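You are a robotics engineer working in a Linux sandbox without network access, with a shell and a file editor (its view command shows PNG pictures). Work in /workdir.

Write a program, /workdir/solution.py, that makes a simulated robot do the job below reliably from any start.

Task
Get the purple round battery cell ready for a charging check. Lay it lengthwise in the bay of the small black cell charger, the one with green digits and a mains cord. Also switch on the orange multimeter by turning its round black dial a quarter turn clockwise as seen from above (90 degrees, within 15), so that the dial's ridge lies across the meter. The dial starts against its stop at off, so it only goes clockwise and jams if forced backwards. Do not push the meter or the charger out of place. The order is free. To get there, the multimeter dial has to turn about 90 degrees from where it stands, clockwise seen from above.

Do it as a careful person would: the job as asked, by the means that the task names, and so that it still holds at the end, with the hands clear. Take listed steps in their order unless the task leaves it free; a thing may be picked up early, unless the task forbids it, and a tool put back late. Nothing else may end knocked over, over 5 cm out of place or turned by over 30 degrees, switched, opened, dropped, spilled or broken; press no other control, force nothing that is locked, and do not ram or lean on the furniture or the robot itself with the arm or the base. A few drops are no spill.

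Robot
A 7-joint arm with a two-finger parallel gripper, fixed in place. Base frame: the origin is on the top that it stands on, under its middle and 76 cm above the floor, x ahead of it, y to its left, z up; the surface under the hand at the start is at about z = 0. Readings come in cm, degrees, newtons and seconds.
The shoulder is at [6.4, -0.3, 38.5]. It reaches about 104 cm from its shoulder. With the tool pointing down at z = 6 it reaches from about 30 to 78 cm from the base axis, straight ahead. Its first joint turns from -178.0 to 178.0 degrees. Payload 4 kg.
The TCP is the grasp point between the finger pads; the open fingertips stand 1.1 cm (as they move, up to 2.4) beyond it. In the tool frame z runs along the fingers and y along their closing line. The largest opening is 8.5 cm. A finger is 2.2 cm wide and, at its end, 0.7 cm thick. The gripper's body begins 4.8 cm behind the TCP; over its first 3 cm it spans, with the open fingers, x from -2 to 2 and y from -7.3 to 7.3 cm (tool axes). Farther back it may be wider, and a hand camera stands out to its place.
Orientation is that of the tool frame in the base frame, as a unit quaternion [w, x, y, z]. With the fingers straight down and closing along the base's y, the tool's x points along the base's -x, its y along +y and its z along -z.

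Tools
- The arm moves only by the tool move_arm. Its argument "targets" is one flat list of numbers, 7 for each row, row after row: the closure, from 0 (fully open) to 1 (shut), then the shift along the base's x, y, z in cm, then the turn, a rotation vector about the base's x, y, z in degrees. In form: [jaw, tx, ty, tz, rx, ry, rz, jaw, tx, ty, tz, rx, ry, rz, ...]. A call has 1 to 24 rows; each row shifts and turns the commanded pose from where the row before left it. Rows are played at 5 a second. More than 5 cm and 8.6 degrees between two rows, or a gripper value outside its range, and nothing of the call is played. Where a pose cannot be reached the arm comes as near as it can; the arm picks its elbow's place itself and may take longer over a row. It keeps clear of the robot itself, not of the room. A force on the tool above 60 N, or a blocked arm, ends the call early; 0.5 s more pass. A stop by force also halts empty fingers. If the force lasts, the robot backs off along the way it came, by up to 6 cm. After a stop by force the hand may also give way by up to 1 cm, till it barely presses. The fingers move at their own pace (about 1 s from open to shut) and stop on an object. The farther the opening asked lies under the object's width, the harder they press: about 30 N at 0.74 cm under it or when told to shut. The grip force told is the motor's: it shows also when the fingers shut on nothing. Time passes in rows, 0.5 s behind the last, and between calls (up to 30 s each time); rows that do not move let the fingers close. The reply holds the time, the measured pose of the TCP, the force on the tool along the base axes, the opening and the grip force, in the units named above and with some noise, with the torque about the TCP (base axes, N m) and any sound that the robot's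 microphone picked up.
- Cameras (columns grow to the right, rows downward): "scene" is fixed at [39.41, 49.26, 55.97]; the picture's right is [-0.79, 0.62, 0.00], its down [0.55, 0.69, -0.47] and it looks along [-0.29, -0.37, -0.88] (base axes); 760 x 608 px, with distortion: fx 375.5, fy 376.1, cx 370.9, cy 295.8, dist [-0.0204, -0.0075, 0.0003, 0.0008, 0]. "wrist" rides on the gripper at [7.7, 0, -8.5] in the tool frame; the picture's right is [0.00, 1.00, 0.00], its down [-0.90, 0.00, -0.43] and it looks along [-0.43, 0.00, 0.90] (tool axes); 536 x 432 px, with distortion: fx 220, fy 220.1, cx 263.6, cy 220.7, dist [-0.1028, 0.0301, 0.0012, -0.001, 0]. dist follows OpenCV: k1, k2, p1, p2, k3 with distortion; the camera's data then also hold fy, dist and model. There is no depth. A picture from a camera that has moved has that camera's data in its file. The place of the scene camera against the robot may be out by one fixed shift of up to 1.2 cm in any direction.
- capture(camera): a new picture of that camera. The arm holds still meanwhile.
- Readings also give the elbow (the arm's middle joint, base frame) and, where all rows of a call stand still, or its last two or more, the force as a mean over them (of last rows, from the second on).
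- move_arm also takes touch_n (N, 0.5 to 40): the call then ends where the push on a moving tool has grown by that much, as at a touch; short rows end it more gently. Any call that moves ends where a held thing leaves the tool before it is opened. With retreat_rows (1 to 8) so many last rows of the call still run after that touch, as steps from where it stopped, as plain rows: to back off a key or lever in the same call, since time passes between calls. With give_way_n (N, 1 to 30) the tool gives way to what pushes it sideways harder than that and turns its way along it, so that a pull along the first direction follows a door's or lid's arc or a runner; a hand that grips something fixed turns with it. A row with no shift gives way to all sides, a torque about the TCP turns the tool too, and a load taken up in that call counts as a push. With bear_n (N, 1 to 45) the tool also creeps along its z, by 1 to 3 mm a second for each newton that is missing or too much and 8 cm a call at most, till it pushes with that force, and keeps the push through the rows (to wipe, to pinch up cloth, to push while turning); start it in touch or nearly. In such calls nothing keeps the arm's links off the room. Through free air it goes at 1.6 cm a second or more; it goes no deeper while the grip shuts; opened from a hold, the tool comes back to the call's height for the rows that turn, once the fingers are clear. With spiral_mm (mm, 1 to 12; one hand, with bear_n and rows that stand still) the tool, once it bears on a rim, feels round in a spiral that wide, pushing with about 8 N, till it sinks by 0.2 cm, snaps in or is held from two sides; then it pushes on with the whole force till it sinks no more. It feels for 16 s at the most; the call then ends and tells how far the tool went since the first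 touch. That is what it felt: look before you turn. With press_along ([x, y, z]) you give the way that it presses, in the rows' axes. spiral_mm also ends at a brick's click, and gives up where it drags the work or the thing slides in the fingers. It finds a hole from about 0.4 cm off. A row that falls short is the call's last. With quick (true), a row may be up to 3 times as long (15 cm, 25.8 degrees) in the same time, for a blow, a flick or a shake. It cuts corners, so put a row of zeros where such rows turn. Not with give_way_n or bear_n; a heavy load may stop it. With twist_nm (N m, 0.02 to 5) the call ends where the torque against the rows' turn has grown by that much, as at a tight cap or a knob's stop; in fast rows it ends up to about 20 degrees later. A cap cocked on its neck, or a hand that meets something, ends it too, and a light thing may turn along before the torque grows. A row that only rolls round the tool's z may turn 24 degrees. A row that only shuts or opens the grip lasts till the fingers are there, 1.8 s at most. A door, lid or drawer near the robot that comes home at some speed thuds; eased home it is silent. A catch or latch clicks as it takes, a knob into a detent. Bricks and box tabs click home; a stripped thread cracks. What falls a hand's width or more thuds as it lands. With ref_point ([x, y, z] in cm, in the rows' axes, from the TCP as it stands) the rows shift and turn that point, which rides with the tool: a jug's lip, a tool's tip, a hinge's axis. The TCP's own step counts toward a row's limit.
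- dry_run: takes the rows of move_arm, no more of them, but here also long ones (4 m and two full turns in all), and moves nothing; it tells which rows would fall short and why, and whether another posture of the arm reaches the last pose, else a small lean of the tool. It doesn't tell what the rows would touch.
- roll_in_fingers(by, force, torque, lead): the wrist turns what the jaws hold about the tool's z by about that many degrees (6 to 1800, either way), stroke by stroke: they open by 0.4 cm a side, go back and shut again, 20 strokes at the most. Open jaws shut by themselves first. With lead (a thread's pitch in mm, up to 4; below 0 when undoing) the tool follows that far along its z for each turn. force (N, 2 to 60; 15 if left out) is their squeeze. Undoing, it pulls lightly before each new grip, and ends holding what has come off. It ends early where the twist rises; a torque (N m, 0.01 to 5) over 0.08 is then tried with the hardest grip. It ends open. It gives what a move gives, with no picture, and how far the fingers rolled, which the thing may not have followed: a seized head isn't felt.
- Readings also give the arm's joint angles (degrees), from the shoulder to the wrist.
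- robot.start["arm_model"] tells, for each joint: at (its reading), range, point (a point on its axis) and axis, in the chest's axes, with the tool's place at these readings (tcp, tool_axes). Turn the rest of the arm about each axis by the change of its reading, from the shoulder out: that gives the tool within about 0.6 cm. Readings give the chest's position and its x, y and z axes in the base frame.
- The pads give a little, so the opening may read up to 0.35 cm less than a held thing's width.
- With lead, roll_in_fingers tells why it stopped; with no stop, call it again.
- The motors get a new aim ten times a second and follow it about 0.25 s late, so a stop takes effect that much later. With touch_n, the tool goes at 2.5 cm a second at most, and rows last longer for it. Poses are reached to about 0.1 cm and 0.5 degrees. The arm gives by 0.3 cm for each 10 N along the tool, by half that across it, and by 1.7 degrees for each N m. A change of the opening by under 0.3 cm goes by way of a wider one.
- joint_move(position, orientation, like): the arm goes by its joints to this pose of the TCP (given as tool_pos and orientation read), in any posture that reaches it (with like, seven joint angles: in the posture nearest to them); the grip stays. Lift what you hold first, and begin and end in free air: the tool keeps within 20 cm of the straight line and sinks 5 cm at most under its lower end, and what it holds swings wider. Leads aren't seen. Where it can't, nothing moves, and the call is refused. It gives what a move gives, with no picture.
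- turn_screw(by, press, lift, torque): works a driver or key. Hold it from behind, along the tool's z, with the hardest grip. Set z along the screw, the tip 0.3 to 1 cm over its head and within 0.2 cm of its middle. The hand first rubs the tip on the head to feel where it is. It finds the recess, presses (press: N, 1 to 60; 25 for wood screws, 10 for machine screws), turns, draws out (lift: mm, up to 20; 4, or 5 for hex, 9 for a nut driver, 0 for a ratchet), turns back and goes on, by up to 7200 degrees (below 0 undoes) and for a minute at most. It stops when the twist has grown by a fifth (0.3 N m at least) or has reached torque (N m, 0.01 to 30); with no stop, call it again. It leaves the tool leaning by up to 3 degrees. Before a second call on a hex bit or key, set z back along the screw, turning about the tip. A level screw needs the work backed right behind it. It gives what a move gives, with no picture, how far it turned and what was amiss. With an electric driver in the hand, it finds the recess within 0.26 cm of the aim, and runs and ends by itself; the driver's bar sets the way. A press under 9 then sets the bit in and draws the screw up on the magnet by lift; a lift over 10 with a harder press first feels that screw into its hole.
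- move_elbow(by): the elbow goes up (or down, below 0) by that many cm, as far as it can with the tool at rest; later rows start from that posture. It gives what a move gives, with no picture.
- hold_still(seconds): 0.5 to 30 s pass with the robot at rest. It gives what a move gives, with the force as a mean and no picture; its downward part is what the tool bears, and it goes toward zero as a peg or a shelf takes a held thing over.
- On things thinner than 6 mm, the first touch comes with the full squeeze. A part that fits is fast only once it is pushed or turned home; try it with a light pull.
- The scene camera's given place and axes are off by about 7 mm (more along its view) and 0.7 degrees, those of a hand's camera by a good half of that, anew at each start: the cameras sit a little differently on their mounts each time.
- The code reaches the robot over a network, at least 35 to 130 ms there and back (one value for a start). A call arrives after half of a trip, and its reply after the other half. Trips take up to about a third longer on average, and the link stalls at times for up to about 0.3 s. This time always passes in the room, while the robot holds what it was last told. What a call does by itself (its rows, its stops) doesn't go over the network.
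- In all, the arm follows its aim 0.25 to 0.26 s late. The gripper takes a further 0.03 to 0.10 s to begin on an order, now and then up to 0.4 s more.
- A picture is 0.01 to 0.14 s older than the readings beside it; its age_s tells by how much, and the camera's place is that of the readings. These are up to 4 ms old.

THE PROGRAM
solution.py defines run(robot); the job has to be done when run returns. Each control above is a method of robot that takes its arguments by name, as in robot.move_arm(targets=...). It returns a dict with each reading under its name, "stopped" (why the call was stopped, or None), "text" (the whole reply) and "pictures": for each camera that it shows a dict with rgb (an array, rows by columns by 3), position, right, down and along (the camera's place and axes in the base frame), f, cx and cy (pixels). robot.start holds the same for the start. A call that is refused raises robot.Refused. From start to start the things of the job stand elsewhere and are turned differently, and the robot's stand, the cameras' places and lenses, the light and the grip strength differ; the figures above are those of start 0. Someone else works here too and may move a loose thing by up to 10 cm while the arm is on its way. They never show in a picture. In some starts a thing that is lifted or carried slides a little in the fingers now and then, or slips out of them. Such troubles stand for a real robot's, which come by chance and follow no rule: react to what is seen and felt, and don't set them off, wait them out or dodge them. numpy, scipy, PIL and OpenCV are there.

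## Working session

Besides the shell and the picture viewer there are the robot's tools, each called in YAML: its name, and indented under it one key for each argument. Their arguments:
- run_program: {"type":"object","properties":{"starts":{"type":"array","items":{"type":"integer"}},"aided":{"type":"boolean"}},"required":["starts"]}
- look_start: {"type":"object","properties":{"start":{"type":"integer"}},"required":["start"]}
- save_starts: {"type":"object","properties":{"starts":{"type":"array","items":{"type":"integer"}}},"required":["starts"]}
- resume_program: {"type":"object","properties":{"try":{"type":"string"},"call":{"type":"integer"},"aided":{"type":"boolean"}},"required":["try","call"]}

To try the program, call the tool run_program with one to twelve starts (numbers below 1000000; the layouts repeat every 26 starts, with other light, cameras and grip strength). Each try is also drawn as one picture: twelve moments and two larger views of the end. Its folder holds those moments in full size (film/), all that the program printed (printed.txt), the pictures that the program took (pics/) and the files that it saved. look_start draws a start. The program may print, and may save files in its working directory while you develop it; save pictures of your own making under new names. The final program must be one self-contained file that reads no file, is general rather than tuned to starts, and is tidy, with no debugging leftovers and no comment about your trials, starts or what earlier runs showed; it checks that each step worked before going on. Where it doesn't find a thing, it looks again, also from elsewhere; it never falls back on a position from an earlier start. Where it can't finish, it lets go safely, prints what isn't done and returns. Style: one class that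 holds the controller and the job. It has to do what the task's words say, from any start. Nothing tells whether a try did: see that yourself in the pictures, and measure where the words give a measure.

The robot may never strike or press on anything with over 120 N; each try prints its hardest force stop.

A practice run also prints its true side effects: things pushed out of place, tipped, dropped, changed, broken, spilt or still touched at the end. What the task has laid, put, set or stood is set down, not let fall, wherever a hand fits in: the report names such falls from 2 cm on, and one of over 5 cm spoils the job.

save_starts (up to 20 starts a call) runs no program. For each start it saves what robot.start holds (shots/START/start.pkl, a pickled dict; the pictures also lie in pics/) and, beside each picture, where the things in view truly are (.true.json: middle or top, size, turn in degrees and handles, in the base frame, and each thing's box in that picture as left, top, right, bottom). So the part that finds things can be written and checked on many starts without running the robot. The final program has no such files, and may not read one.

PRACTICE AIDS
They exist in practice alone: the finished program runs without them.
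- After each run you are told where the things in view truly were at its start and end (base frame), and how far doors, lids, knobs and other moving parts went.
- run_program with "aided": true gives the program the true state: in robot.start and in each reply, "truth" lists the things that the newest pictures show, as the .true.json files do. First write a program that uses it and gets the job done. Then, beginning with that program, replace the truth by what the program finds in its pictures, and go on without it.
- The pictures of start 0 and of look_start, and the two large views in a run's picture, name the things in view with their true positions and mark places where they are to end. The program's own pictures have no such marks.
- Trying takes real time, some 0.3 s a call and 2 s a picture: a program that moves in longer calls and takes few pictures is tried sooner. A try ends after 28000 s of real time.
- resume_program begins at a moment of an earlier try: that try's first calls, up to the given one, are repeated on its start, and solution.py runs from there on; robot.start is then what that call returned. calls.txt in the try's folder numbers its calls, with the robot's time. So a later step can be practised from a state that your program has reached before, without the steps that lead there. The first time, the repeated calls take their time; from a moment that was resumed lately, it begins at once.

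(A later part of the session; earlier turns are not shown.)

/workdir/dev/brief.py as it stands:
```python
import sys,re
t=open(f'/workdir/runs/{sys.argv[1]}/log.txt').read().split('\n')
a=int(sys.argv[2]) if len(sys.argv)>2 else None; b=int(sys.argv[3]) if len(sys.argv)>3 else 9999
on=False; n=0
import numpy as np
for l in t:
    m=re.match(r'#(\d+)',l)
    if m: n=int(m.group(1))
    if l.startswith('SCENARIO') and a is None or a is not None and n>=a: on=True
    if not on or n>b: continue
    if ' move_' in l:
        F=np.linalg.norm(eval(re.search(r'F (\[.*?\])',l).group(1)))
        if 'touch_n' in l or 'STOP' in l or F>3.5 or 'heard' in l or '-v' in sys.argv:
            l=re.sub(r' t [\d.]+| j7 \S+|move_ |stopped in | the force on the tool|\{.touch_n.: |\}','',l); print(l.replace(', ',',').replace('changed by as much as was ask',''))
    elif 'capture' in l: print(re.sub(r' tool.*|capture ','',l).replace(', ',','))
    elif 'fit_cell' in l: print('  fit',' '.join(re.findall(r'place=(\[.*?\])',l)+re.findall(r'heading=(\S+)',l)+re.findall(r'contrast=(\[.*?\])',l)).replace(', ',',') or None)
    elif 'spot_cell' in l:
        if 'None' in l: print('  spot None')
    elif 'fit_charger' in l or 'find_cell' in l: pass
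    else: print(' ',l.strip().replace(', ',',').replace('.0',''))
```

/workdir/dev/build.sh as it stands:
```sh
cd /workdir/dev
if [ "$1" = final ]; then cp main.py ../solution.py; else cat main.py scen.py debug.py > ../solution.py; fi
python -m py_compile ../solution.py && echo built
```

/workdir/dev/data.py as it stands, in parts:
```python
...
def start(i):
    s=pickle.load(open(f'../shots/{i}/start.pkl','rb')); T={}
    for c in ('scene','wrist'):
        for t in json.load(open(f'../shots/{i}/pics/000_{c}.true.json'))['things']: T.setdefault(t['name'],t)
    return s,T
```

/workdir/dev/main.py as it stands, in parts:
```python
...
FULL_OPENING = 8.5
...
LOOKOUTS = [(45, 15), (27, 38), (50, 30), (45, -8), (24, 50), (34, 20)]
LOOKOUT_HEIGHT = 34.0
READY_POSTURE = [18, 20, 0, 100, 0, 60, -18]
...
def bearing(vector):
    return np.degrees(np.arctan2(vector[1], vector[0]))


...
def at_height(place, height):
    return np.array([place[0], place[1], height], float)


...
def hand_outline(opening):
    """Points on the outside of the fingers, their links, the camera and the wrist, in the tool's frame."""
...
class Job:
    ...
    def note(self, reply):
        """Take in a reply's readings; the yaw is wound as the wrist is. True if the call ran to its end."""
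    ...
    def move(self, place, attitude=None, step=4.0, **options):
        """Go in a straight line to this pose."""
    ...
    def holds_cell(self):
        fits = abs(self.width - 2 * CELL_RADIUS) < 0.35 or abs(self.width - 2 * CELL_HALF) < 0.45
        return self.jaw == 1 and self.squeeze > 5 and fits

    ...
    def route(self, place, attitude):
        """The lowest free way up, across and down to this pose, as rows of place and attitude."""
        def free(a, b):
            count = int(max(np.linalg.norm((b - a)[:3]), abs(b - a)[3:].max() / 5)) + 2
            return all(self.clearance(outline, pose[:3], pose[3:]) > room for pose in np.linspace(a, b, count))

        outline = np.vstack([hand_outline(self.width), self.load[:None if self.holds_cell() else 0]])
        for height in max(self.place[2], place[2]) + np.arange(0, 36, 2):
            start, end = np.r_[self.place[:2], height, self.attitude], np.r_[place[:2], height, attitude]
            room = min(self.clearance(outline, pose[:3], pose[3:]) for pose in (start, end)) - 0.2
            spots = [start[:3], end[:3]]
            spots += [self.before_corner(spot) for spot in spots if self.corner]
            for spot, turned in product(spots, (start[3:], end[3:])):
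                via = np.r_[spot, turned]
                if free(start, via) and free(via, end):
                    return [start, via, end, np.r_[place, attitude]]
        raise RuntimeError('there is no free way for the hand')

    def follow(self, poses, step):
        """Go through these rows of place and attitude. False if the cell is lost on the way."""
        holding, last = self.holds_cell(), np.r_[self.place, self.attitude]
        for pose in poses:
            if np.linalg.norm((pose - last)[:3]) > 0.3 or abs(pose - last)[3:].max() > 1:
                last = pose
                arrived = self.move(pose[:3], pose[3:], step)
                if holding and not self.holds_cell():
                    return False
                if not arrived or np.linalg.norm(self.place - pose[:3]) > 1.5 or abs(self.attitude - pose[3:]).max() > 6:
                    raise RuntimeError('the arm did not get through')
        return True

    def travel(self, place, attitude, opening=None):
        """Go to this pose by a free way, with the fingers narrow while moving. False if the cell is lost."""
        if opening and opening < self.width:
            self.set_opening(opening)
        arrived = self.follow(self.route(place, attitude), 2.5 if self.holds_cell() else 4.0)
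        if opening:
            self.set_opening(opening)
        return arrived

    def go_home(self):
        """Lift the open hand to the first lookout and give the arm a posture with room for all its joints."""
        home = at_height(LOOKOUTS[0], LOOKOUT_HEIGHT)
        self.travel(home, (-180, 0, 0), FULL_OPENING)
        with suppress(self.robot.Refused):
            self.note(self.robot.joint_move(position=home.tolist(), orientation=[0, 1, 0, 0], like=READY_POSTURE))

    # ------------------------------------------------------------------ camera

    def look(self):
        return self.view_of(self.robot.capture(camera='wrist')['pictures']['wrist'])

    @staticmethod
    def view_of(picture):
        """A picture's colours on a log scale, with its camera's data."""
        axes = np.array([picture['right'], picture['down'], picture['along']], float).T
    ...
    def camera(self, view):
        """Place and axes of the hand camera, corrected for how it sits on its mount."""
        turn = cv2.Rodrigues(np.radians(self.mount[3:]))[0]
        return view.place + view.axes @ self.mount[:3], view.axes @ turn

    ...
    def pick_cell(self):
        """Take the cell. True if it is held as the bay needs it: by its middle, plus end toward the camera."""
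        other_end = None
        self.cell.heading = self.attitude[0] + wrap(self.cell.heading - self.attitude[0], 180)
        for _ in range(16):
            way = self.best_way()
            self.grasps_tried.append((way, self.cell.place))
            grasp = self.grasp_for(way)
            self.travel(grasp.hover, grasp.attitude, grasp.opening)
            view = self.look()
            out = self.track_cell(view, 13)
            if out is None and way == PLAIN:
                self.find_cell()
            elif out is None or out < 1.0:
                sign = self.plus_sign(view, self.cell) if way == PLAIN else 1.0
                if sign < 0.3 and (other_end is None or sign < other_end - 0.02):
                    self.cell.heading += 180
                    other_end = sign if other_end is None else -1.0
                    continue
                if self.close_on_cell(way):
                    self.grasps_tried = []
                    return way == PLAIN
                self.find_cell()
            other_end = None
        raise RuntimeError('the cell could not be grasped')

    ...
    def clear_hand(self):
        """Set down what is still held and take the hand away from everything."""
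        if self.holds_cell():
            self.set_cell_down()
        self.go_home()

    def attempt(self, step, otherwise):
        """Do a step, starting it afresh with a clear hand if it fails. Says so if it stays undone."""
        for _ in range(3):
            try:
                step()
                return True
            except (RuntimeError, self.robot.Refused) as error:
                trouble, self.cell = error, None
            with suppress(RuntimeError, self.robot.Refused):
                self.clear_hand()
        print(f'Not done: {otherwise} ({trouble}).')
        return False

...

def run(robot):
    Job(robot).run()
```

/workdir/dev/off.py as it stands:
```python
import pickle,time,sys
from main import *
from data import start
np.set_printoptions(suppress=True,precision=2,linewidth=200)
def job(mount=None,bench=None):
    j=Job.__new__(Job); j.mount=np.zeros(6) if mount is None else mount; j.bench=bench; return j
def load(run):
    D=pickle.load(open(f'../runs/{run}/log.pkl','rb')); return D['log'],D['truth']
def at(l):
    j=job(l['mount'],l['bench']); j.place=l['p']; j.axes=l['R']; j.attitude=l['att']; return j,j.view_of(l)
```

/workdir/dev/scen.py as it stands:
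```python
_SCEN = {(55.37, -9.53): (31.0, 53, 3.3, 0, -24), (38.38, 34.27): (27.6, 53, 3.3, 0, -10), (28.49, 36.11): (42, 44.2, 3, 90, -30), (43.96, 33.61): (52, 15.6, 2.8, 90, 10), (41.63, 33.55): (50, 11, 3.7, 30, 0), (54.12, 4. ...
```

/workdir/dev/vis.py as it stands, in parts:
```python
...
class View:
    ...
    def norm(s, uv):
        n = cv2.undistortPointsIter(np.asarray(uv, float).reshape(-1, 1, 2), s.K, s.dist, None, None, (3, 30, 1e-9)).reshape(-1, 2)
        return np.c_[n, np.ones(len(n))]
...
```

```bash
cd /workdir/dev; cp main.py main_v2.py; python - <<'E'
s=open('main.py').read()
old=s[s.index("    def follow(self, poses, step):"):s.index("    def travel(self, place, attitude, opening=None):")]
new='''    def follow(self, poses, step):
        """Go through these rows of place and attitude. False if the cell is lost on the way."""
        holding, last = self.holds_cell(), np.r_[self.place, self.attitude]
        for pose in poses:
            if np.linalg.norm((pose - last)[:3]) < 0.3 and abs(pose - last)[3:].max() < 1:
                continue
            arrived = self.move(pose[:3], pose[3:], step)
            if holding and not self.holds_cell():
                return False
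            if not arrived or np.linalg.norm(self.place - pose[:3]) > 1.5 or abs(self.attitude - pose[3:]).max() > 6:
                self.move(last[:3], last[3:], step)
                raise RuntimeError('the arm did not get through')
            last = pose
        return True

'''
s=s.replace(old,new)
old=s[s.index("    def go_home(self):"):s.index("    # ------------------------------------------------------------------ camera")]
new='''    def go_home(self):
        """Swing the open hand to the first lookout, and there give the arm a posture with room for all its joints."""
        home = at_height(LOOKOUTS[0], LOOKOUT_HEIGHT)
        self.travel(home, self.attitude + [bearing(home) - bearing(self.place), 0, 0], FULL_OPENING)
        with suppress(self.robot.Refused):
            self.note(self.robot.joint_move(position=home.tolist(), orientation=[0, 1, 0, 0], like=READY_POSTURE))

'''
s=s.replace(old,new)
old=s[s.index("    def attempt(self, step, otherwise):"):s.index("def run(robot):")]
new='''    def attempt(self, step):
        """Do a step, starting it afresh with a clear hand if it fails. Returns why it stays undone, or None."""
        for _ in range(3):
            try:
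                step()
                return None
            except (RuntimeError, self.robot.Refused) as error:
                trouble, self.cell = error, None
            with suppress(RuntimeError, self.robot.Refused):
                self.clear_hand()
        return trouble

    def run(self):
        """Do the job. The dial is checked once more at the end, since a fallen cell may have turned it."""
        troubles = {'the meter is not switched on and the cell is not in the charger': self.attempt(self.survey)}
        if not any(troubles.values()):
            self.attempt(self.switch_meter_on)
            troubles = {'the cell is not seated in the charger': self.attempt(self.load_charger),
                        'the meter is not switched on': self.attempt(self.switch_meter_on),
                        'the hand is not clear': self.attempt(self.clear_hand)}
        undone = [f'Not done: {what} ({why}).' for what, why in troubles.items() if why]
        print('\\n'.join(undone) or 'Done: the meter is on and the cell lies in the charger.')


'''
s=s.replace(old,new)
open('main.py','w').write(s)
E
cat mkscen.py; python - <<'E'
import pickle
for k in range(26):
    s=pickle.load(open(f'/workdir/shots/{k}/start.pkl','rb')); print(k,s['tool_pos'],[round(a) for a in s['joint angles']], s['orientation'])
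E
```

```text
import sys
from off import *
S=eval(sys.argv[1])
j=job(); j.charger=j.corner=SimpleNamespace(place=np.array([29.5,47.55,2.6]),heading=90.); j.meter=SimpleNamespace(place=np.array([52.9,11,2.6]),heading=180.)
out={}
for k,(x,y,z,turn,lean) in S.items():
    att=(-270+turn,lean,0); p=np.array([x-1.75*hand_axes(att)[0,2],y,z+1.75])
    print(k,round(j.clearance(hand_outline(3),p,att),2),end='; ')
    st=start(k); st=st if isinstance(st,dict) else st[0]
    out[tuple(st['tool_pos'][:2])]=(x,y,z,turn,lean)
open('scen.py','w').write('_SCEN = '+repr(out)+'\n')
0 [32.54, 39.21, 36.97] [52, 24, -6, 82, 2, 74, 122] [0.0, 0.0, 1.0, 0.0]
1 [38.38, 34.27, 31.1] [41, 27, -8, 89, 4, 64, 130] [0.0, 0.0, 1.0, 0.0]
2 [55.37, -9.53, 33.64] [18, 35, 50, 82, -27, 76, -146] [0.001, -0.001, 1.0, 0.0]
3 [45.78, -8.52, 37.13] [20, 18, 43, 96, -13, 71, -154] [0.0, -0.001, 1.0, 0.0]
4 [52.77, -13.03, 29.8] [14, 35, 48, 89, -27, 68, -140] [0.0, -0.001, 1.0, 0.0]
5 [21.83, 49.75, 29.36] [73, 34, 1, 80, -1, 66, 108] [0.0, 0.0, 1.0, 0.0]
6 [28.49, 36.11, 38.49] [55, 17, -4, 90, 1, 73, 121] [0.0, 0.0, 1.0, 0.0]
7 [14.52, 40.65, 37.46] [74, 17, -6, 93, 2, 71, 100] [0.0, 0.0, 1.0, 0.0]
8 [43.96, 33.61, 30.89] [35, 32, -11, 82, 6, 67, 134] [0.0, 0.0, 1.0, 0.0]
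9 [41.63, 33.55, 35.58] [38, 27, -8, 81, 4, 72, 134] [0.0, 0.0, 1.0, 0.0]
10 [54.12, 4.93, 32.26] [-26, 39, -55, 84, 32, 74, 147] [0.0, 0.0, 1.0, 0.0]
11 [54.09, 5.02, 32.37] [-26, 38, -55, 84, 32, 74, 147] [0.0, 0.0, 1.0, 0.0]
12 [41.85, 24.8, 31.88] [16, 24, -26, 95, 12, 63, 135] [0.0, 0.0, 1.0, 0.0]
13 [25.85, 34.82, 37.01] [56, 15, -5, 96, 1, 69, 118] [0.0, 0.0, 1.0, 0.0]
14 [53.74, -8.13, 32.04] [21, 34, 52, 87, -28, 72, -146] [0.0, -0.001, 1.0, 0.0]
15 [15.13, 45.09, 34.77] [74, 24, -6, 88, 3, 69, 99] [0.0, -0.001, 1.0, 0.0]
16 [33.67, 33.95, 33.61] [45, 22, -8, 93, 3, 65, 126] [0.0, 0.0, 1.0, 0.0]
17 [45.76, 13.04, 33.2] [-15, 26, -48, 96, 21, 67, 142] [0.001, 0.0, 1.0, 0.0]
18 [54.32, 0.91, 28.55] [-34, 46, -65, 88, 43, 74, 143] [0.0, 0.0, 1.0, 0.0]
19 [28.54, 36.07, 34.41] [54, 19, -5, 95, 2, 66, 121] [0.0, 0.0, 1.0, 0.0]
20 [48.12, -4.15, 35.87] [28, 22, 48, 95, -17, 71, -157] [0.0, -0.001, 1.0, 0.0]
21 [25.35, 44.89, 34.86] [63, 27, -5, 82, 2, 71, 111] [0.0, 0.0, 1.0, 0.0]
22 [28.04, 43.13, 31.03] [58, 29, -7, 87, 4, 65, 114] [0.0, 0.0, 1.0, 0.001]
23 [41.11, 35.56, 32.21] [38, 30, -12, 82, 6, 68, 130] [0.0, 0.0, 1.0, 0.0]
24 [33.92, 33.37, 33.2] [44, 22, -8, 94, 3, 64, 127] [0.0, 0.0, 1.0, 0.0]
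25 [49.78, 21.83, 34.98] [6, 31, -33, 81, 17, 73, 140] [0.0, 0.0, 1.0, 0.0]
```

```bash
cd /workdir/dev; python mkscen.py "{2:(31.0,53,3.3,0,-24),9:(50,11,3.7,30,0),5:(32.3,53,3.4,0,-34),11:(32.6,52,3.0,0,-38)}"; sh build.sh
```

```text
2 0.13; 9 0.53; 5 0.1; 11 -0.33; built
```

```bash
cd /workdir/dev; python mkscen.py "{2:(31.0,53,3.3,0,-24),9:(50,11,3.7,30,0),5:(32.3,53,3.4,0,-34)}"; sh build.sh
```

```text
2 0.13; 9 0.53; 5 0.1; built
```

run_program:
  starts: [2,9,5]
  aided: true

```text
start 2: the program ran to its end; ended at 256 s after 154 calls; force stops 0; side effects: none; picture: runs/017_start2/film.png
truly, at the start (base frame, cm): round cell middle [49.2, 15.4, 0.9], turned 21.0 degrees; cell charger bay top [29.5, 48.1, 1.0], turned 90.0 degrees; multimeter dial middle [52.9, 6.0, 2.9], turned to -0.0 degrees (shut 0.0, open 180.0); test probe middle [49.0, -8.0, 0.5], turned -180.0 degrees; test probe middle [49.0, -15.0, 0.5], turned 180.0 degrees; test lead plug middle [56.7, 6.0, 2.6], turned 90.0 degrees; test lead plug middle [56.7, 7.7, 2.6], turned 90.0 degrees; multimeter middle [52.0, 6.0, 1.3], turned 90.0 degrees; toothbrush middle [38.0, -9.0, 0.8], turned 98.0 degrees; test lead middle [63.4, -6.3, -4.6]; tissue scrap middle [45.7, -28.1, 0.2], its own corners [[46.7, -31.4, 0.1], [47.1, -26.7, 0.5], [44.0, -25.7, 0.1], [43.7, -29.3, 0.2]], 100% lying open; alcohol spray trigger middle [19.0, -13.1, 18.0], turned to -0.0 degrees (shut 0.0, open 20.0); flux brush middle [33.5, -7.0, 0.5], turned 94.0 degrees; flat screwdriver middle [46.6, -34.4, 0.7], turned 115.0 degrees; paper tissue middle [52.9, -34.5, 0.2], its own corners [[60.1, -39.7, 0.0], [55.7, -27.8, 0.0], [48.3, -26.1, 0.3], [51.0, -41.1, 0.9]], 100%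 lying open; bright round cell middle [40.9, -33.6, 2.5], turned 70.0 degrees
truly, at the end (base frame, cm): round cell middle [29.5, 48.3, 1.9], turned -90.0 degrees; cell charger bay top [29.6, 48.1, 1.0], turned 90.0 degrees; multimeter dial middle [52.9, 6.2, 2.9], turned to 90.1 degrees (shut 0.0, open 180.0); test lead plug middle [56.8, 7.9, 2.6], turned 90.0 degrees; test lead plug middle [56.8, 6.2, 2.6], turned 90.0 degrees; multimeter middle [52.0, 6.2, 1.3], turned 90.0 degrees; soldering iron cord middle [33.4, 25.5, 0.5]; soldering iron middle [25.0, 11.4, 2.5], turned -90.0 degrees; top second small parts cabinet drawer middle [46.3, 50.7, 21.5], slid to 0.0 (shut 0.0, open 12.5); top left small parts cabinet drawer middle [39.4, 50.7, 21.5], slid to 0.0 (shut 0.0, open 12.5); top third small parts cabinet drawer middle [53.3, 50.7, 21.5], slid to 0.0 (shut 0.0, open 12.5); soldering station switch middle [28.0, 28.6, 1.5], turned to -22.0 degrees (shut -22.0, open 22.0); soldering iron stand middle [25.0, 10.0, 1.9], turned -90.0 degrees; second second small parts cabinet drawer middle [46.3, 50.7, 15.2], slid to 0.0 (shut 0.0, open 12.5); soldering heat dial middle [27.7, 33.5, 2.4], turned to -100.0 degrees (shut -100.0, open 100.0); second left small parts cabinet drawer middle [39.4, 50.7, 15.2], slid to 0.0 (shut 0.0, open 12.5)
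truly, parts that move: multimeter dial turns from 0 (shut) to 180 (open) degrees: -0 at the start, -0 to 90.4 on the way, 90.1 at the end; alcohol spray trigger turns from 0 (shut) to 20 (open) degrees: -0 at the start, -0 to -0 on the way, -0 at the end; top second small parts cabinet drawer slides from 0 (shut) to 125 (open) mm: 0 at the start, 0 to 0 on the way, 0 at the end; top left small parts cabinet drawer slides from 0 (shut) to 125 (open) mm: 0 at the start, 0 to 0 on the way, 0 at the end; top third small parts cabinet drawer slides from 0 (shut) to 125 (open) mm: 0 at the start, 0 to 0 on the way, 0 at the end; soldering station switch turns from -22 (shut) to 22 (open) degrees: -22 at the start, -22 to -22 on the way, -22 at the end; soldering heat dial turns from -100 (shut) to 100 (open) degrees: -100 at the start, -100 to -100 on the way, -100 at the end; top right small parts cabinet drawer slides from 0 (shut) to 125 (open) mm: 0 at the start, 0 to 0 on the way, 0 at the end
Done: the meter is on and the cell lies in the charger.

start 9: the program ran to its end; ended at 173 s after 102 calls; force stops 0; side effects: none; picture: runs/017_start9/film.png
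truly, at the start (base frame, cm): round cell middle [53.2, 19.8, 0.9], turned -164.0 degrees; cell charger bay top [29.5, 53.1, 1.0], turned 90.0 degrees; multimeter dial middle [52.9, 11.0, 2.9], turned to -0.0 degrees (shut 0.0, open 180.0); top left small parts cabinet drawer middle [39.4, 55.7, 21.5], slid to 0.0 (shut 0.0, open 12.5); top second small parts cabinet drawer middle [46.3, 55.7, 21.5], slid to 0.0 (shut 0.0, open 12.5); top third small parts cabinet drawer middle [53.3, 55.7, 21.5], slid to 0.0 (shut 0.0, open 12.5); second left small parts cabinet drawer middle [39.4, 55.7, 15.2], slid to 0.0 (shut 0.0, open 12.5); second second small parts cabinet drawer middle [46.3, 55.7, 15.2], slid to 0.0 (shut 0.0, open 12.5); top right small parts cabinet drawer middle [60.2, 55.7, 21.5], slid to 0.0 (shut 0.0, open 12.5); second third small parts cabinet drawer middle [53.3, 55.7, 15.2], slid to 0.0 (shut 0.0, open 12.5); spare port board middle [53.3, 55.8, 13.9], turned 90.0 degrees; third left small parts cabinet drawer middle [39.4, 55.7, 8.9], slid to 0.0 (shut 0.0, open 12.5); third second small parts cabinet drawer middle [46.3, 55.7, 8.9], slid to 0.0 (shut 0.0, open 12.5); second right small parts cabinet drawer middle [60.2, 55.7, 15.2], slid to 0.0 (shut 0.0, open 12.5); spare phone battery middle [46.3, 55.9, 7.7], turned 180.0 degrees; soldering iron cord middle [33.5, 30.5, 0.5]
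truly, at the end (base frame, cm): round cell middle [29.4, 53.3, 1.9], turned -90.0 degrees; cell charger bay top [29.4, 53.2, 1.0], turned 90.0 degrees; multimeter dial middle [53.1, 10.8, 2.9], turned to 87.9 degrees (shut 0.0, open 180.0); test lead plug middle [57.0, 12.5, 2.6], turned 90.0 degrees; test lead plug middle [57.0, 10.8, 2.6], turned 90.0 degrees; multimeter middle [52.2, 10.8, 1.3], turned 90.0 degrees; soldering iron middle [25.0, 16.4, 2.5], turned -90.0 degrees; alcohol spray trigger middle [19.0, -8.1, 18.0], turned to -0.0 degrees (shut 0.0, open 20.0); test probe middle [49.0, -3.0, 0.5], turned 180.0 degrees; soldering iron cord middle [33.5, 30.5, 0.5]; flux brush middle [33.5, -2.0, 0.5], turned 94.0 degrees; soldering iron stand middle [25.0, 15.0, 1.9], turned -90.0 degrees; toothbrush middle [38.0, -4.0, 0.8], turned 98.0 degrees; alcohol spray middle [19.0, -5.0, 11.2], turned 90.0 degrees; test probe middle [49.0, -10.0, 0.5], turned 180.0 degrees; top second small parts cabinet drawer middle [46.3, 55.7, 21.5], slid to 0.0 (shut 0.0, open 12.5)
truly, parts that move: multimeter dial turns from 0 (shut) to 180 (open) degrees: -0 at the start, -0.1 to 90.4 on the way, 87.9 at the end; top left small parts cabinet drawer slides from 0 (shut) to 125 (open) mm: 0 at the start, 0 to 0 on the way, 0 at the end; top second small parts cabinet drawer slides from 0 (shut) to 125 (open) mm: 0 at the start, 0 to 0 on the way, 0 at the end; top third small parts cabinet drawer slides from 0 (shut) to 125 (open) mm: 0 at the start, 0 to 0 on the way, 0 at the end; second left small parts cabinet drawer slides from 0 (shut) to 125 (open) mm: 0 at the start, 0 to 0 on the way, 0 at the end; second second small parts cabinet drawer slides from 0 (shut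) to 125 (open) mm: 0 at the start, 0 to 0 on the way, 0 at the end; top right small parts cabinet drawer slides from 0 (shut) to 125 (open) mm: 0 at the start, 0 to 0 on the way, 0 at the end; second third small parts cabinet drawer slides from 0 (shut) to 125 (open) mm: 0 at the start, 0 to 0 on the way, 0 at the end
Done: the meter is on and the cell lies in the charger.

start 5: the program ran to its end; ended at 379 s after 224 calls; force stops 0; side effects: none; picture: runs/017_start5/film.png
truly, at the start (base frame, cm): round cell middle [42.6, 18.0, 0.9], turned -4.0 degrees; cell charger bay top [29.5, 53.1, 1.0], turned 90.0 degrees; multimeter dial middle [52.9, 11.0, 2.9], turned to -0.0 degrees (shut 0.0, open 180.0); top left small parts cabinet drawer middle [39.4, 55.7, 21.5], slid to 0.0 (shut 0.0, open 12.5); second left small parts cabinet drawer middle [39.4, 55.7, 15.2], slid to 0.0 (shut 0.0, open 12.5); soldering station plug middle [18.0, 63.8, 7.0], turned 0.0 degrees; top second small parts cabinet drawer middle [46.3, 55.7, 21.5], slid to 0.0 (shut 0.0, open 12.5); cell charger plug middle [29.5, 63.8, 7.0], turned 0.0 degrees; third left small parts cabinet drawer middle [39.4, 55.7, 8.9], slid to 0.0 (shut 0.0, open 12.5); soldering station middle [21.0, 37.0, 4.0], turned 90.0 degrees; cell charger sprung contact middle [29.5, 49.8, 2.0], slid to -0.0 (shut 0.0, open 0.4); second second small parts cabinet drawer middle [46.3, 55.7, 15.2], slid to 0.0 (shut 0.0, open 12.5); soldering station cord middle [17.3, 53.7, 0.7]; cell charger middle [29.5, 51.5, 1.3], turned 0.0 degrees; soldering heat dial middle [27.7, 38.5, 2.4], turned to -100.0 degrees (shut -100.0, open 100.0); cell charger cord middle [29.4, 60.9, 1.3]
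truly, at the end (base frame, cm): round cell middle [29.2, 53.3, 1.9], turned -92.0 degrees; cell charger bay top [29.2, 53.2, 1.0], turned 88.0 degrees; multimeter dial middle [52.9, 11.0, 2.9], turned to 89.7 degrees (shut 0.0, open 180.0); test lead plug middle [56.7, 12.7, 2.6], turned 90.0 degrees; test lead plug middle [56.7, 11.0, 2.6], turned 90.0 degrees; multimeter middle [52.0, 11.0, 1.3], turned 90.0 degrees; soldering iron middle [25.0, 16.4, 2.5], turned -90.0 degrees; alcohol spray trigger middle [19.0, -8.1, 18.0], turned to -0.0 degrees (shut 0.0, open 20.0); test probe middle [49.0, -3.0, 0.5], turned 180.0 degrees; soldering iron cord middle [33.4, 30.5, 0.5]; flux brush middle [33.5, -2.0, 0.5], turned 94.0 degrees; soldering iron stand middle [25.0, 15.0, 1.9], turned -90.0 degrees; toothbrush middle [38.0, -4.0, 0.8], turned 98.0 degrees; alcohol spray middle [19.0, -5.0, 11.2], turned 90.0 degrees; test probe middle [49.0, -10.0, 0.5], turned 180.0 degrees; top second small parts cabinet drawer middle [46.3, 55.7, 21.5], slid to 0.0 (shut 0.0, open 12.5)
truly, parts that move: multimeter dial turns from 0 (shut) to 180 (open) degrees: -0 at the start, -0.8 to 89.7 on the way, 89.7 at the end; top left small parts cabinet drawer slides from 0 (shut) to 125 (open) mm: 0 at the start, 0 to 0 on the way, 0 at the end; second left small parts cabinet drawer slides from 0 (shut) to 125 (open) mm: 0 at the start, 0 to 0 on the way, 0 at the end; top second small parts cabinet drawer slides from 0 (shut) to 125 (open) mm: 0 at the start, 0 to 0 on the way, 0 at the end; third left small parts cabinet drawer slides from 0 (shut) to 125 (open) mm: 0 at the start, 0 to 0 on the way, 0 at the end; cell charger sprung contact slides from 0 (shut) to 4 (open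) mm: -0 at the start, -0 to 1.8 on the way, 1.8 at the end; second second small parts cabinet drawer slides from 0 (shut) to 125 (open) mm: 0 at the start, 0 to 0 on the way, 0 at the end; soldering heat dial turns from -100 (shut) to 100 (open) degrees: -100 at the start, -100 to -100 on the way, -100 at the end
Done: the meter is on and the cell lies in the charger.
```

```bash
cd /workdir/dev; python brief.py 017_start5 | cut -c1-170 | head -120
```

```text
  SCENARIO (32.3,53,3.4,0,-34)
#105 pic21 [33.1,53.8,0.9] -95.0 90
  fit None
  cell_in_bay False
  seat_cell False
#106 pic22 [33.1,53.8,0.9] -95.0 90
  fit [33.16,54.01,0.88] 84.76 [0.16,0.12]
  best_way [-90,0,0,-26]
  #115 joint n=0  t 215.7 [452,152,345] j7 20/18/-1/97/0/65/-21 F [0.4,-1.3,0.4] w 8.54 0.1
  go_home None
#116 pic23 [33.1,53.8,0.9] -95.0 90
  spot None
#117 pic24 [33.1,53.8,0.9] -95.0 90
  spot None
#118 pic25 [33.1,53.8,0.9] -95.0 90
  spot None
#120 pic26 [33.1,53.8,0.9] -95.0 90
  fit [32.92,53.96,0.88] 86.46 [0.38,0.41]
#124 pic27 [33.1,53.8,0.9] -95.0 90
  fit None
  cell_in_bay False
  seat_cell False
  best_way [-90,0.5,0,-26]
#131 pic28 [33.1,53.8,0.9] -95.0 90
  fit None
  fit None
#132 n=1 10 [31.16,54.21,5.48] F [-0.4,0.1,-0.1] w 8.03 0.0  
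#133 n=1 10 [31.31,54.12,5.26] F [-0.1,0.4,0.1] w 8.03 0.0  
#134 n=1 10 [31.16,54.02,5.35] F [-1.1,0.7,-0.2] w 8.03 0.1  
#135 n=15 4 [32.21,54.04,3.52] F [0.0,-1.4,1.4] w 8.03 1.1 STOP row 12:  
  close_on_cell False
#137 pic29 [33.1,53.8,0.9] -95.0 90
  fit None
  fit None
  best_way [-90,0.5,0,-36]
#140 pic30 [33.1,53.8,0.9] -95.0 90
  fit [35.05,53.57,0.88] 88.53 [0.14,0.12]
  fit None
  best_way [-90,-0.5,0,-36]
#142 pic31 [33.1,53.8,0.9] -95.0 90
  fit [35.01,53.57,0.88] 89.08 [0.13,0.11]
  fit None
#143 n=1 10 [31.57,53.54,5.09] F [0.6,0.3,0.1] w 8.03 0.1  
#144 n=1 10 [31.41,53.66,5.11] F [0.0,-0.4,0.3] w 8.03 0.0  
#145 n=15 4 [33.46,53.66,2.12] F [0.5,0.0,0.0] w 8.03 0.1  
#147 n=2  [33.3,53.78,2.21] F [-4.1,-0.4,1.7] w 6.57 34.8  
  close_on_cell True
  pick_cell False
#148 n=3  [33.01,54.04,9.36] F [-0.3,-0.7,-0.6] w 0.0 23.7 STOP row 3: the held thing left the tool; the commanded pose is  
  set_cell_down None
#150 pic32 [33.5,54.0,0.9] -95.0 90
  fit [33.67,54.1,0.88] 86.12 [0.23,0.4]
  best_way [-90,-0.5,0,-26]
#154 pic33 [33.5,54.0,0.9] -95.0 90
  fit [33.96,54.05,0.88] 92.88 [0.12,0.2]
  fit None
#155 n=1 10 [31.15,53.91,5.35] F [0.5,0.3,-0.4] w 8.0 0.0  
#156 n=1 10 [31.35,53.88,5.35] F [0.2,1.1,-0.1] w 8.0 0.1  
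#157 n=14 4 [33.01,54.09,2.28] F [0.4,0.0,0.4] w 8.0 0.1  
#159 n=2  [32.77,54.02,2.19] F [-0.2,1.8,3.3] w 6.64 34.9  
  close_on_cell True
  pick_cell False
#163 n=24 3 [47.65,30.46,2.52] F [-0.5,-1.0,0.1] w 6.64 35.0  
#164 n=8 3 [47.67,30.46,2.19] F [0.6,-0.1,-0.1] w 6.64 34.2 STOP row 4: e 
  set_cell_down None
#168 pic34 [48.4,30.5,0.9] -95.0 90
  fit [48.51,30.55,0.88] 84.84 [0.34,0.42]
  best_way [0,0,0,0]
#173 pic35 [48.4,30.5,0.9] -95.0 90
  fit [48.38,30.59,0.88] 85.29 [0.34,0.3]
  plus_sign 0.54
#174 n=1 10 [48.44,30.54,6.19] F [-0.4,0.3,0.8] w 2.9 0.2  
#175 n=14 4 [48.35,30.74,2.77] F [0.2,0.0,-0.1] w 2.9 0.1  
#176 pic36 [48.4,30.5,0.9] -95.0 90
  fit [48.43,30.56,0.88] 85.09 [0.29,0.36]
  close_on_cell True
  pick_cell True
#180 n=5  [36.33,31.24,7.41] F [-0.6,0.2,0.4] w 0.0 27.3 STOP row 5: the held thing left the tool; the commanded pose is  
  carry_to_bay False
#182 pic37 [40.6,31.1,0.9] -94.0 90
  fit [40.61,31.21,0.88] 86.10 [0.29,0.18]
  best_way [0,0,0,0]
#186 pic38 [40.6,31.1,0.9] -94.0 90
  fit [40.6,31.18,0.88] 86.63 [0.32,0.29]
  plus_sign 0.63
#187 n=1 10 [40.7,31.19,6.08] F [1.1,0.1,0.7] w 2.89 0.0  
#188 n=1 10 [40.57,31.18,6.29] F [0.1,0.4,-0.1] w 2.89 0.0  
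#189 n=15 4 [40.54,30.98,2.65] F [0.1,-1.4,0.0] w 2.89 0.0  
#190 pic39 [40.6,31.1,0.9] -94.0 90
  fit [40.58,31.19,0.88] 86.53 [0.27,0.34]
  close_on_cell True
  pick_cell True
#195 pic40 [36.5,31.1,5.4] -90.0 90
  fit [36.48,31.23,5.43] -89.76 [0.24,0.41]
  carry_to_bay True
#199 pic41 [29.0,53.2,5.7] -90.0 80
  fit [29.04,53.3,5.75] -89.83 [0.2,0.4]
#200 n=2 10 [28.91,53.12,5.65] F [0.2,-0.1,-0.2] w 1.74 35.6   cell [0.1,0.0,1.68]
#201 n=1 10 [28.93,53.3,5.77] F [-0.1,0.6,-0.1] w 1.74 35.6   cell [0.1,0.03,1.69]
#202 pic42 [29.2,53.2,4.1] -91.0 80
  fit [29.24,53.27,4.13] -91.66 [0.19,0.37]
#203 n=23 8 [28.95,53.3,4.52] F [0.7,0.7,-0.1] w 1.74 36.0 STOP row 18:   cell [0.1,-0.05,1.75]
  lower_into_bay None
#208 pic43 [29.1,53.2,2.8] -91.0 81
  fit [29.1,53.22,3.1] 88.38 [0.3,0.36]
  cell_in_bay True
#210 n=1 10 [28.71,53.18,7.12] F [0.1,-0.2,0.5] w 0.01 27.9  
#211 n=21 10 [28.68,53.17,5.13] F [-1.0,0.2,1.3] w 0.01 27.4 STOP row 20:  
  press_cell -01
#215 pic44 [29.2,53.3,1.9] -92.0 80
  fit [29.17,53.29,2.33] 87.88 [0.32,0.33]
  cell_in_bay True
  seat_cell True
#221 pic45 [29.2,53.3,1.9] -92.0 80
  spot_meter {place=[52.87,114,2.6] heading=180 score=0.55}
  fit_meter {place=[52.86,117,2.6] heading=180.44 contrast=[0.7,0.92] pointer=880}
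  #224 joint n=0  t 379.4 [454,15,341] j7 19/19/-2/96/1/65/-22 F [0.8,0.2,0.5] w 8.52 0
  go_home None
  
```

View /workdir/runs/017_start5/film.png

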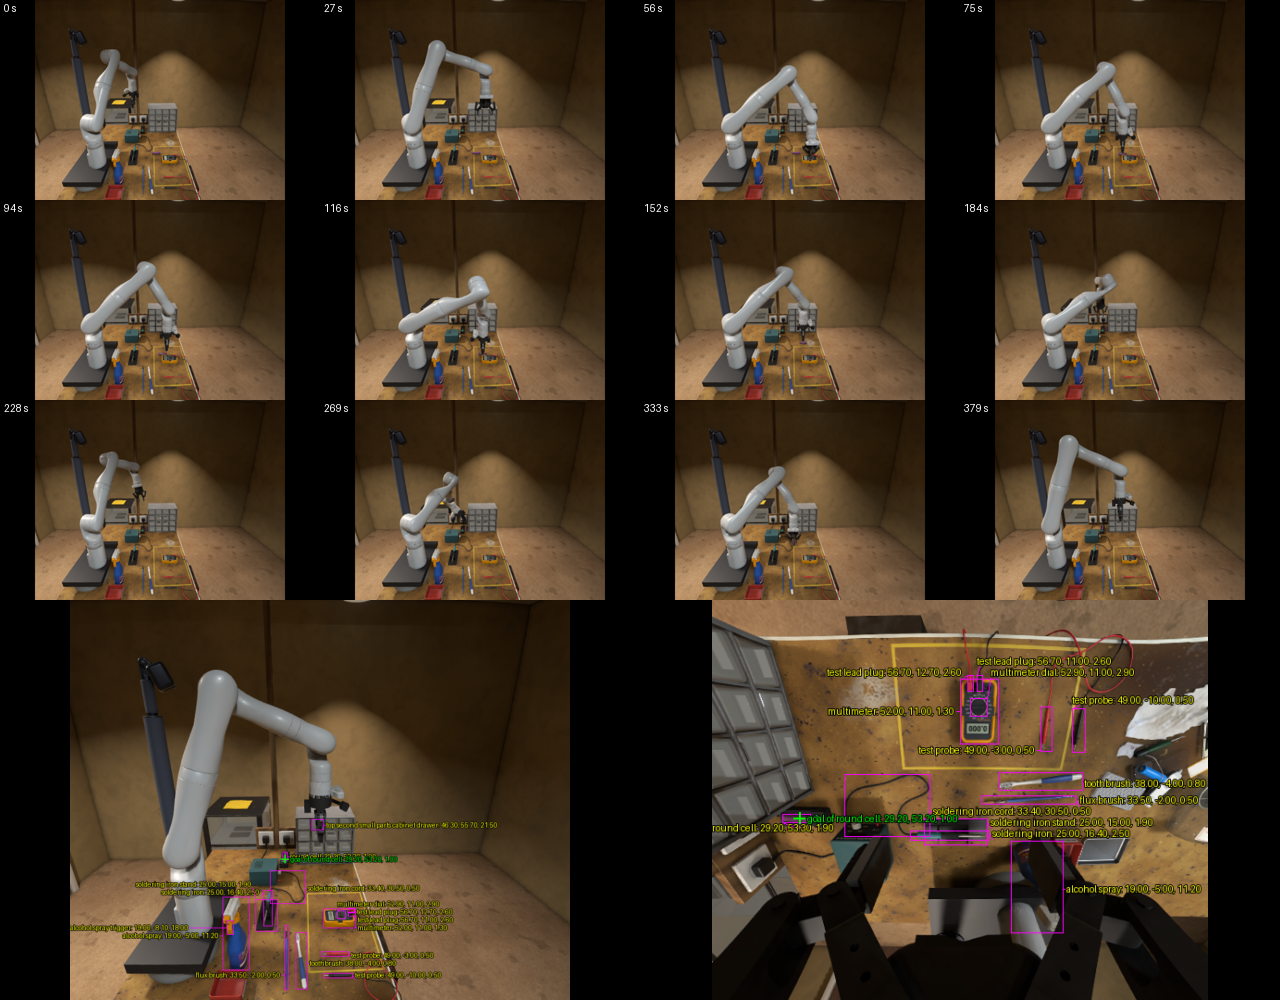

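```bash
cd /workdir/dev; echo "_SCEN = {}" > scen.py; python - <<'E'
s=open('main.py').read()
s=s.replace("""        outline = np.vstack([hand_outline(self.width), self.load[:None if self.holds_cell() else 0]])
""","""        outline = hand_outline(self.width)
        if self.holds_cell():
            outline = np.vstack([outline, self.load])
""")
s=s.replace('''        """Take the cell. True if it is held as the bay needs it: by its middle, plus end toward the camera."""
''','''        """Take the cell. True if it is held as the bay needs it: by its middle, plus end toward the camera.

        Where the near end does not look like plus, the hand turns round; of two doubtful ends the likelier is taken.
        """
''')
open('main.py','w').write(s)
import re,ast
names=set(re.findall(r'[A-Za-z_][A-Za-z_0-9]*',s))
t=ast.parse(s)
defs=[n.name for n in ast.walk(t) if isinstance(n,ast.FunctionDef)]+[x.id for n in t.body if isinstance(n,ast.Assign) for tt in n.targets for x in ast.walk(tt) if isinstance(x,ast.Name)]
for d in defs:
    if len(re.findall(r'\b'+d+r'\b',s))<2: print('unused',d)
for i,l in enumerate(s.split('\n')):
    if len(l)>120: print('long',i+1,len(l))
for w in ('truth','open(','start 0','trial','debug','print('): print(w, s.count(w))
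E
python -m pyflakes main.py 2>&1 | head; sh build.sh final; cmp main.py ../solution.py && echo same
```

```text
unused __init__
truth 0
open( 0
start 0 0
trial 0
debug 0
print( 1
python3.13: No module named pyflakes
built
same
```

run_program:
  starts: [104,105,106,107,108,109,110,111,112,113,114,115]
  aided: false

```text
start 104: the program ran to its end; ended at 124 s after 69 calls; force stops 0; side effects: none; picture: runs/018_start104/film.png
truly, at the start (base frame, cm): round cell middle [47.4, 28.2, 0.9], turned -13.0 degrees; cell charger bay top [29.5, 58.1, 1.0], turned 90.0 degrees; multimeter dial middle [52.9, 16.0, 2.9], turned to -0.0 degrees (shut 0.0, open 180.0); soldering station middle [21.0, 42.0, 4.0], turned 90.0 degrees; top left small parts cabinet drawer middle [39.4, 60.7, 21.5], slid to 0.0 (shut 0.0, open 12.5); soldering heat dial middle [27.7, 43.5, 2.4], turned to -100.0 degrees (shut -100.0, open 100.0); soldering station switch middle [28.0, 38.6, 1.5], turned to -22.0 degrees (shut -22.0, open 22.0); second left small parts cabinet drawer middle [39.4, 60.7, 15.2], slid to 0.0 (shut 0.0, open 12.5); soldering station cord middle [17.3, 58.7, 0.7]; soldering station plug middle [18.0, 68.8, 7.0], turned 0.0 degrees; cell charger sprung contact middle [29.5, 54.7, 2.0], slid to -0.0 (shut 0.0, open 0.4); soldering iron middle [25.0, 21.4, 2.5], turned -90.0 degrees; cell charger middle [29.5, 56.5, 1.3], turned 0.0 degrees; soldering iron cord middle [33.5, 35.5, 0.5]; top second small parts cabinet drawer middle [46.3, 60.7, 21.5], slid to 0.0 (shut 0.0, open 12.5); third left small parts cabinet drawer middle [39.4, 60.7, 8.9], slid to 0.0 (shut 0.0, open 12.5)
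truly, at the end (base frame, cm): round cell middle [29.6, 58.3, 1.9], turned -90.0 degrees; cell charger bay top [29.4, 58.2, 1.0], turned 90.0 degrees; multimeter dial middle [52.9, 16.1, 2.9], turned to 89.7 degrees (shut 0.0, open 180.0); test lead plug middle [56.8, 16.1, 2.6], turned 90.0 degrees; test lead plug middle [56.8, 17.8, 2.6], turned 90.0 degrees; multimeter middle [52.0, 16.1, 1.3], turned 90.0 degrees; alcohol spray trigger middle [19.0, -3.1, 18.0], turned to -0.0 degrees (shut 0.0, open 20.0); test probe middle [49.0, 2.0, 0.5], turned 180.0 degrees; flux brush middle [33.5, 3.0, 0.5], turned 94.0 degrees; toothbrush middle [38.0, 1.0, 0.8], turned 98.0 degrees; soldering iron middle [25.0, 21.4, 2.5], turned -90.0 degrees; alcohol spray middle [19.0, 0.0, 11.2], turned 90.0 degrees; test probe middle [49.0, -5.0, 0.5], turned 180.0 degrees; soldering iron stand middle [25.0, 20.0, 1.9], turned -90.0 degrees; soldering iron cord middle [33.5, 35.5, 0.5]; soldering station switch middle [28.0, 38.6, 1.5], turned to -22.0 degrees (shut -22.0, open 22.0)
truly, parts that move: multimeter dial turns from 0 (shut) to 180 (open) degrees: -0 at the start, -0 to 89.8 on the way, 89.7 at the end; top left small parts cabinet drawer slides from 0 (shut) to 125 (open) mm: 0 at the start, 0 to 0 on the way, 0 at the end; soldering heat dial turns from -100 (shut) to 100 (open) degrees: -100 at the start, -100 to -100 on the way, -100 at the end; soldering station switch turns from -22 (shut) to 22 (open) degrees: -22 at the start, -22 to -22 on the way, -22 at the end; second left small parts cabinet drawer slides from 0 (shut) to 125 (open) mm: 0 at the start, 0 to 0 on the way, 0 at the end; cell charger sprung contact slides from 0 (shut) to 4 (open) mm: -0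 at the start, -0 to 1.8 on the way, 1.8 at the end; top second small parts cabinet drawer slides from 0 (shut) to 125 (open) mm: 0 at the start, 0 to 0 on the way, 0 at the end; third left small parts cabinet drawer slides from 0 (shut) to 125 (open) mm: 0 at the start, 0 to 0 on the way, 0 at the end
Done: the meter is on and the cell lies in the charger.

start 105: the program ran to its end; ended at 138 s after 71 calls; force stops 0; side effects: none; picture: runs/018_start105/film.png
truly, at the start (base frame, cm): round cell middle [44.9, 21.1, 0.9], turned 127.0 degrees; cell charger bay top [29.5, 53.1, 1.0], turned 90.0 degrees; multimeter dial middle [52.9, 11.0, 2.9], turned to -0.0 degrees (shut 0.0, open 180.0); top left small parts cabinet drawer middle [39.4, 55.7, 21.5], slid to 0.0 (shut 0.0, open 12.5); second left small parts cabinet drawer middle [39.4, 55.7, 15.2], slid to 0.0 (shut 0.0, open 12.5); soldering station middle [21.0, 37.0, 4.0], turned 90.0 degrees; top second small parts cabinet drawer middle [46.3, 55.7, 21.5], slid to 0.0 (shut 0.0, open 12.5); soldering heat dial middle [27.7, 38.5, 2.4], turned to -100.0 degrees (shut -100.0, open 100.0); second second small parts cabinet drawer middle [46.3, 55.7, 15.2], slid to 0.0 (shut 0.0, open 12.5); third left small parts cabinet drawer middle [39.4, 55.7, 8.9], slid to 0.0 (shut 0.0, open 12.5); soldering station plug middle [18.0, 63.8, 7.0], turned 0.0 degrees; cell charger middle [29.5, 51.5, 1.3], turned 0.0 degrees; cell charger plug middle [29.5, 63.8, 7.0], turned 0.0 degrees; top third small parts cabinet drawer middle [53.3, 55.7, 21.5], slid to 0.0 (shut 0.0, open 12.5); soldering station cord middle [17.3, 53.7, 0.7]; soldering iron cord middle [33.4, 30.5, 0.5]
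truly, at the end (base frame, cm): round cell middle [29.5, 53.3, 1.9], turned -90.0 degrees; cell charger bay top [29.4, 53.2, 1.0], turned 90.0 degrees; multimeter dial middle [52.9, 11.0, 2.9], turned to 90.2 degrees (shut 0.0, open 180.0); test lead plug middle [56.7, 12.7, 2.6], turned 90.0 degrees; test lead plug middle [56.7, 11.0, 2.6], turned 90.0 degrees; multimeter middle [52.0, 11.0, 1.3], turned 90.0 degrees; soldering iron middle [25.0, 16.4, 2.5], turned -90.0 degrees; alcohol spray trigger middle [19.0, -8.1, 18.0], turned to -0.0 degrees (shut 0.0, open 20.0); test probe middle [49.0, -3.0, 0.5], turned 180.0 degrees; soldering iron cord middle [33.4, 30.5, 0.5]; flux brush middle [33.5, -2.0, 0.5], turned 94.0 degrees; soldering iron stand middle [25.0, 15.0, 1.9], turned -90.0 degrees; toothbrush middle [38.0, -4.0, 0.8], turned 98.0 degrees; alcohol spray middle [19.0, -5.0, 11.2], turned 90.0 degrees; test probe middle [49.0, -10.0, 0.5], turned 180.0 degrees; top second small parts cabinet drawer middle [46.3, 55.7, 21.5], slid to 0.0 (shut 0.0, open 12.5)
truly, parts that move: multimeter dial turns from 0 (shut) to 180 (open) degrees: -0 at the start, -0 to 90.4 on the way, 90.2 at the end; top left small parts cabinet drawer slides from 0 (shut) to 125 (open) mm: 0 at the start, 0 to 0 on the way, 0 at the end; second left small parts cabinet drawer slides from 0 (shut) to 125 (open) mm: 0 at the start, 0 to 0 on the way, 0 at the end; top second small parts cabinet drawer slides from 0 (shut) to 125 (open) mm: 0 at the start, 0 to 0 on the way, 0 at the end; soldering heat dial turns from -100 (shut) to 100 (open) degrees: -100 at the start, -100 to -100 on the way, -100 at the end; second second small parts cabinet drawer slides from 0 (shut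) to 125 (open) mm: 0 at the start, 0 to 0 on the way, 0 at the end; third left small parts cabinet drawer slides from 0 (shut) to 125 (open) mm: 0 at the start, 0 to 0 on the way, 0 at the end; top third small parts cabinet drawer slides from 0 (shut) to 125 (open) mm: 0 at the start, 0 to 0 on the way, 0 at the end
Done: the meter is on and the cell lies in the charger.

start 106: the program ran to its end; ended at 142 s after 85 calls; force stops 0; side effects: none; picture: runs/018_start106/film.png
truly, at the start (base frame, cm): round cell middle [49.2, 15.4, 0.9], turned 21.0 degrees; cell charger bay top [29.5, 48.1, 1.0], turned 90.0 degrees; multimeter dial middle [52.9, 6.0, 2.9], turned to -0.0 degrees (shut 0.0, open 180.0); top left small parts cabinet drawer middle [39.4, 50.7, 21.5], slid to 0.0 (shut 0.0, open 12.5); top second small parts cabinet drawer middle [46.3, 50.7, 21.5], slid to 0.0 (shut 0.0, open 12.5); soldering iron cord middle [33.4, 25.5, 0.5]; top third small parts cabinet drawer middle [53.3, 50.7, 21.5], slid to 0.0 (shut 0.0, open 12.5); soldering station switch middle [28.0, 28.6, 1.5], turned to -22.0 degrees (shut -22.0, open 22.0); second left small parts cabinet drawer middle [39.4, 50.7, 15.2], slid to 0.0 (shut 0.0, open 12.5); soldering iron middle [25.0, 11.4, 2.5], turned -90.0 degrees; second second small parts cabinet drawer middle [46.3, 50.7, 15.2], slid to 0.0 (shut 0.0, open 12.5); test lead plug middle [56.7, 7.7, 2.6], turned 90.0 degrees; soldering heat dial middle [27.7, 33.5, 2.4], turned to -100.0 degrees (shut -100.0, open 100.0); multimeter middle [52.0, 6.0, 1.3], turned 90.0 degrees; test lead plug middle [56.7, 6.0, 2.6], turned 90.0 degrees; soldering station middle [21.0, 32.0, 4.0], turned 90.0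 degrees
truly, at the end (base frame, cm): round cell middle [29.5, 48.3, 1.9], turned -90.0 degrees; cell charger bay top [29.5, 48.2, 1.0], turned 90.0 degrees; multimeter dial middle [52.9, 5.9, 2.9], turned to 89.3 degrees (shut 0.0, open 180.0); test lead plug middle [56.8, 7.5, 2.6], turned 89.0 degrees; test lead plug middle [56.7, 5.8, 2.6], turned 89.0 degrees; multimeter middle [52.0, 5.9, 1.3], turned 89.0 degrees; soldering iron cord middle [33.4, 25.5, 0.5]; soldering iron middle [25.0, 11.4, 2.5], turned -90.0 degrees; top second small parts cabinet drawer middle [46.3, 50.7, 21.5], slid to 0.0 (shut 0.0, open 12.5); top left small parts cabinet drawer middle [39.4, 50.7, 21.5], slid to 0.0 (shut 0.0, open 12.5); top third small parts cabinet drawer middle [53.3, 50.7, 21.5], slid to 0.0 (shut 0.0, open 12.5); soldering iron stand middle [25.0, 10.0, 1.9], turned -90.0 degrees; second second small parts cabinet drawer middle [46.3, 50.7, 15.2], slid to 0.0 (shut 0.0, open 12.5); soldering heat dial middle [27.7, 33.5, 2.4], turned to -100.0 degrees (shut -100.0, open 100.0); second left small parts cabinet drawer middle [39.4, 50.7, 15.2], slid to 0.0 (shut 0.0, open 12.5); test probe middle [49.0, -8.0, 0.5], turned 180.0 degrees
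truly, parts that move: multimeter dial turns from 0 (shut) to 180 (open) degrees: -0 at the start, -0 to 89.5 on the way, 89.3 at the end; top left small parts cabinet drawer slides from 0 (shut) to 125 (open) mm: 0 at the start, 0 to 0 on the way, 0 at the end; top second small parts cabinet drawer slides from 0 (shut) to 125 (open) mm: 0 at the start, 0 to 0 on the way, 0 at the end; top third small parts cabinet drawer slides from 0 (shut) to 125 (open) mm: 0 at the start, 0 to 0 on the way, 0 at the end; soldering station switch turns from -22 (shut) to 22 (open) degrees: -22 at the start, -22 to -22 on the way, -22 at the end; second left small parts cabinet drawer slides from 0 (shut) to 125 (open) mm: 0 at the start, 0 to 0 on the way, 0 at the end; second second small parts cabinet drawer slides from 0 (shut) to 125 (open) mm: 0 at the start, 0 to 0 on the way, 0 at the end; soldering heat dial turns from -100 (shut) to 100 (open) degrees: -100 at the start, -100 to -100 on the way, -100 at the end
Done: the meter is on and the cell lies in the charger.

start 107: the program ran to its end; ended at 139 s after 72 calls; force stops 0; side effects: none; picture: runs/018_start107/film.png
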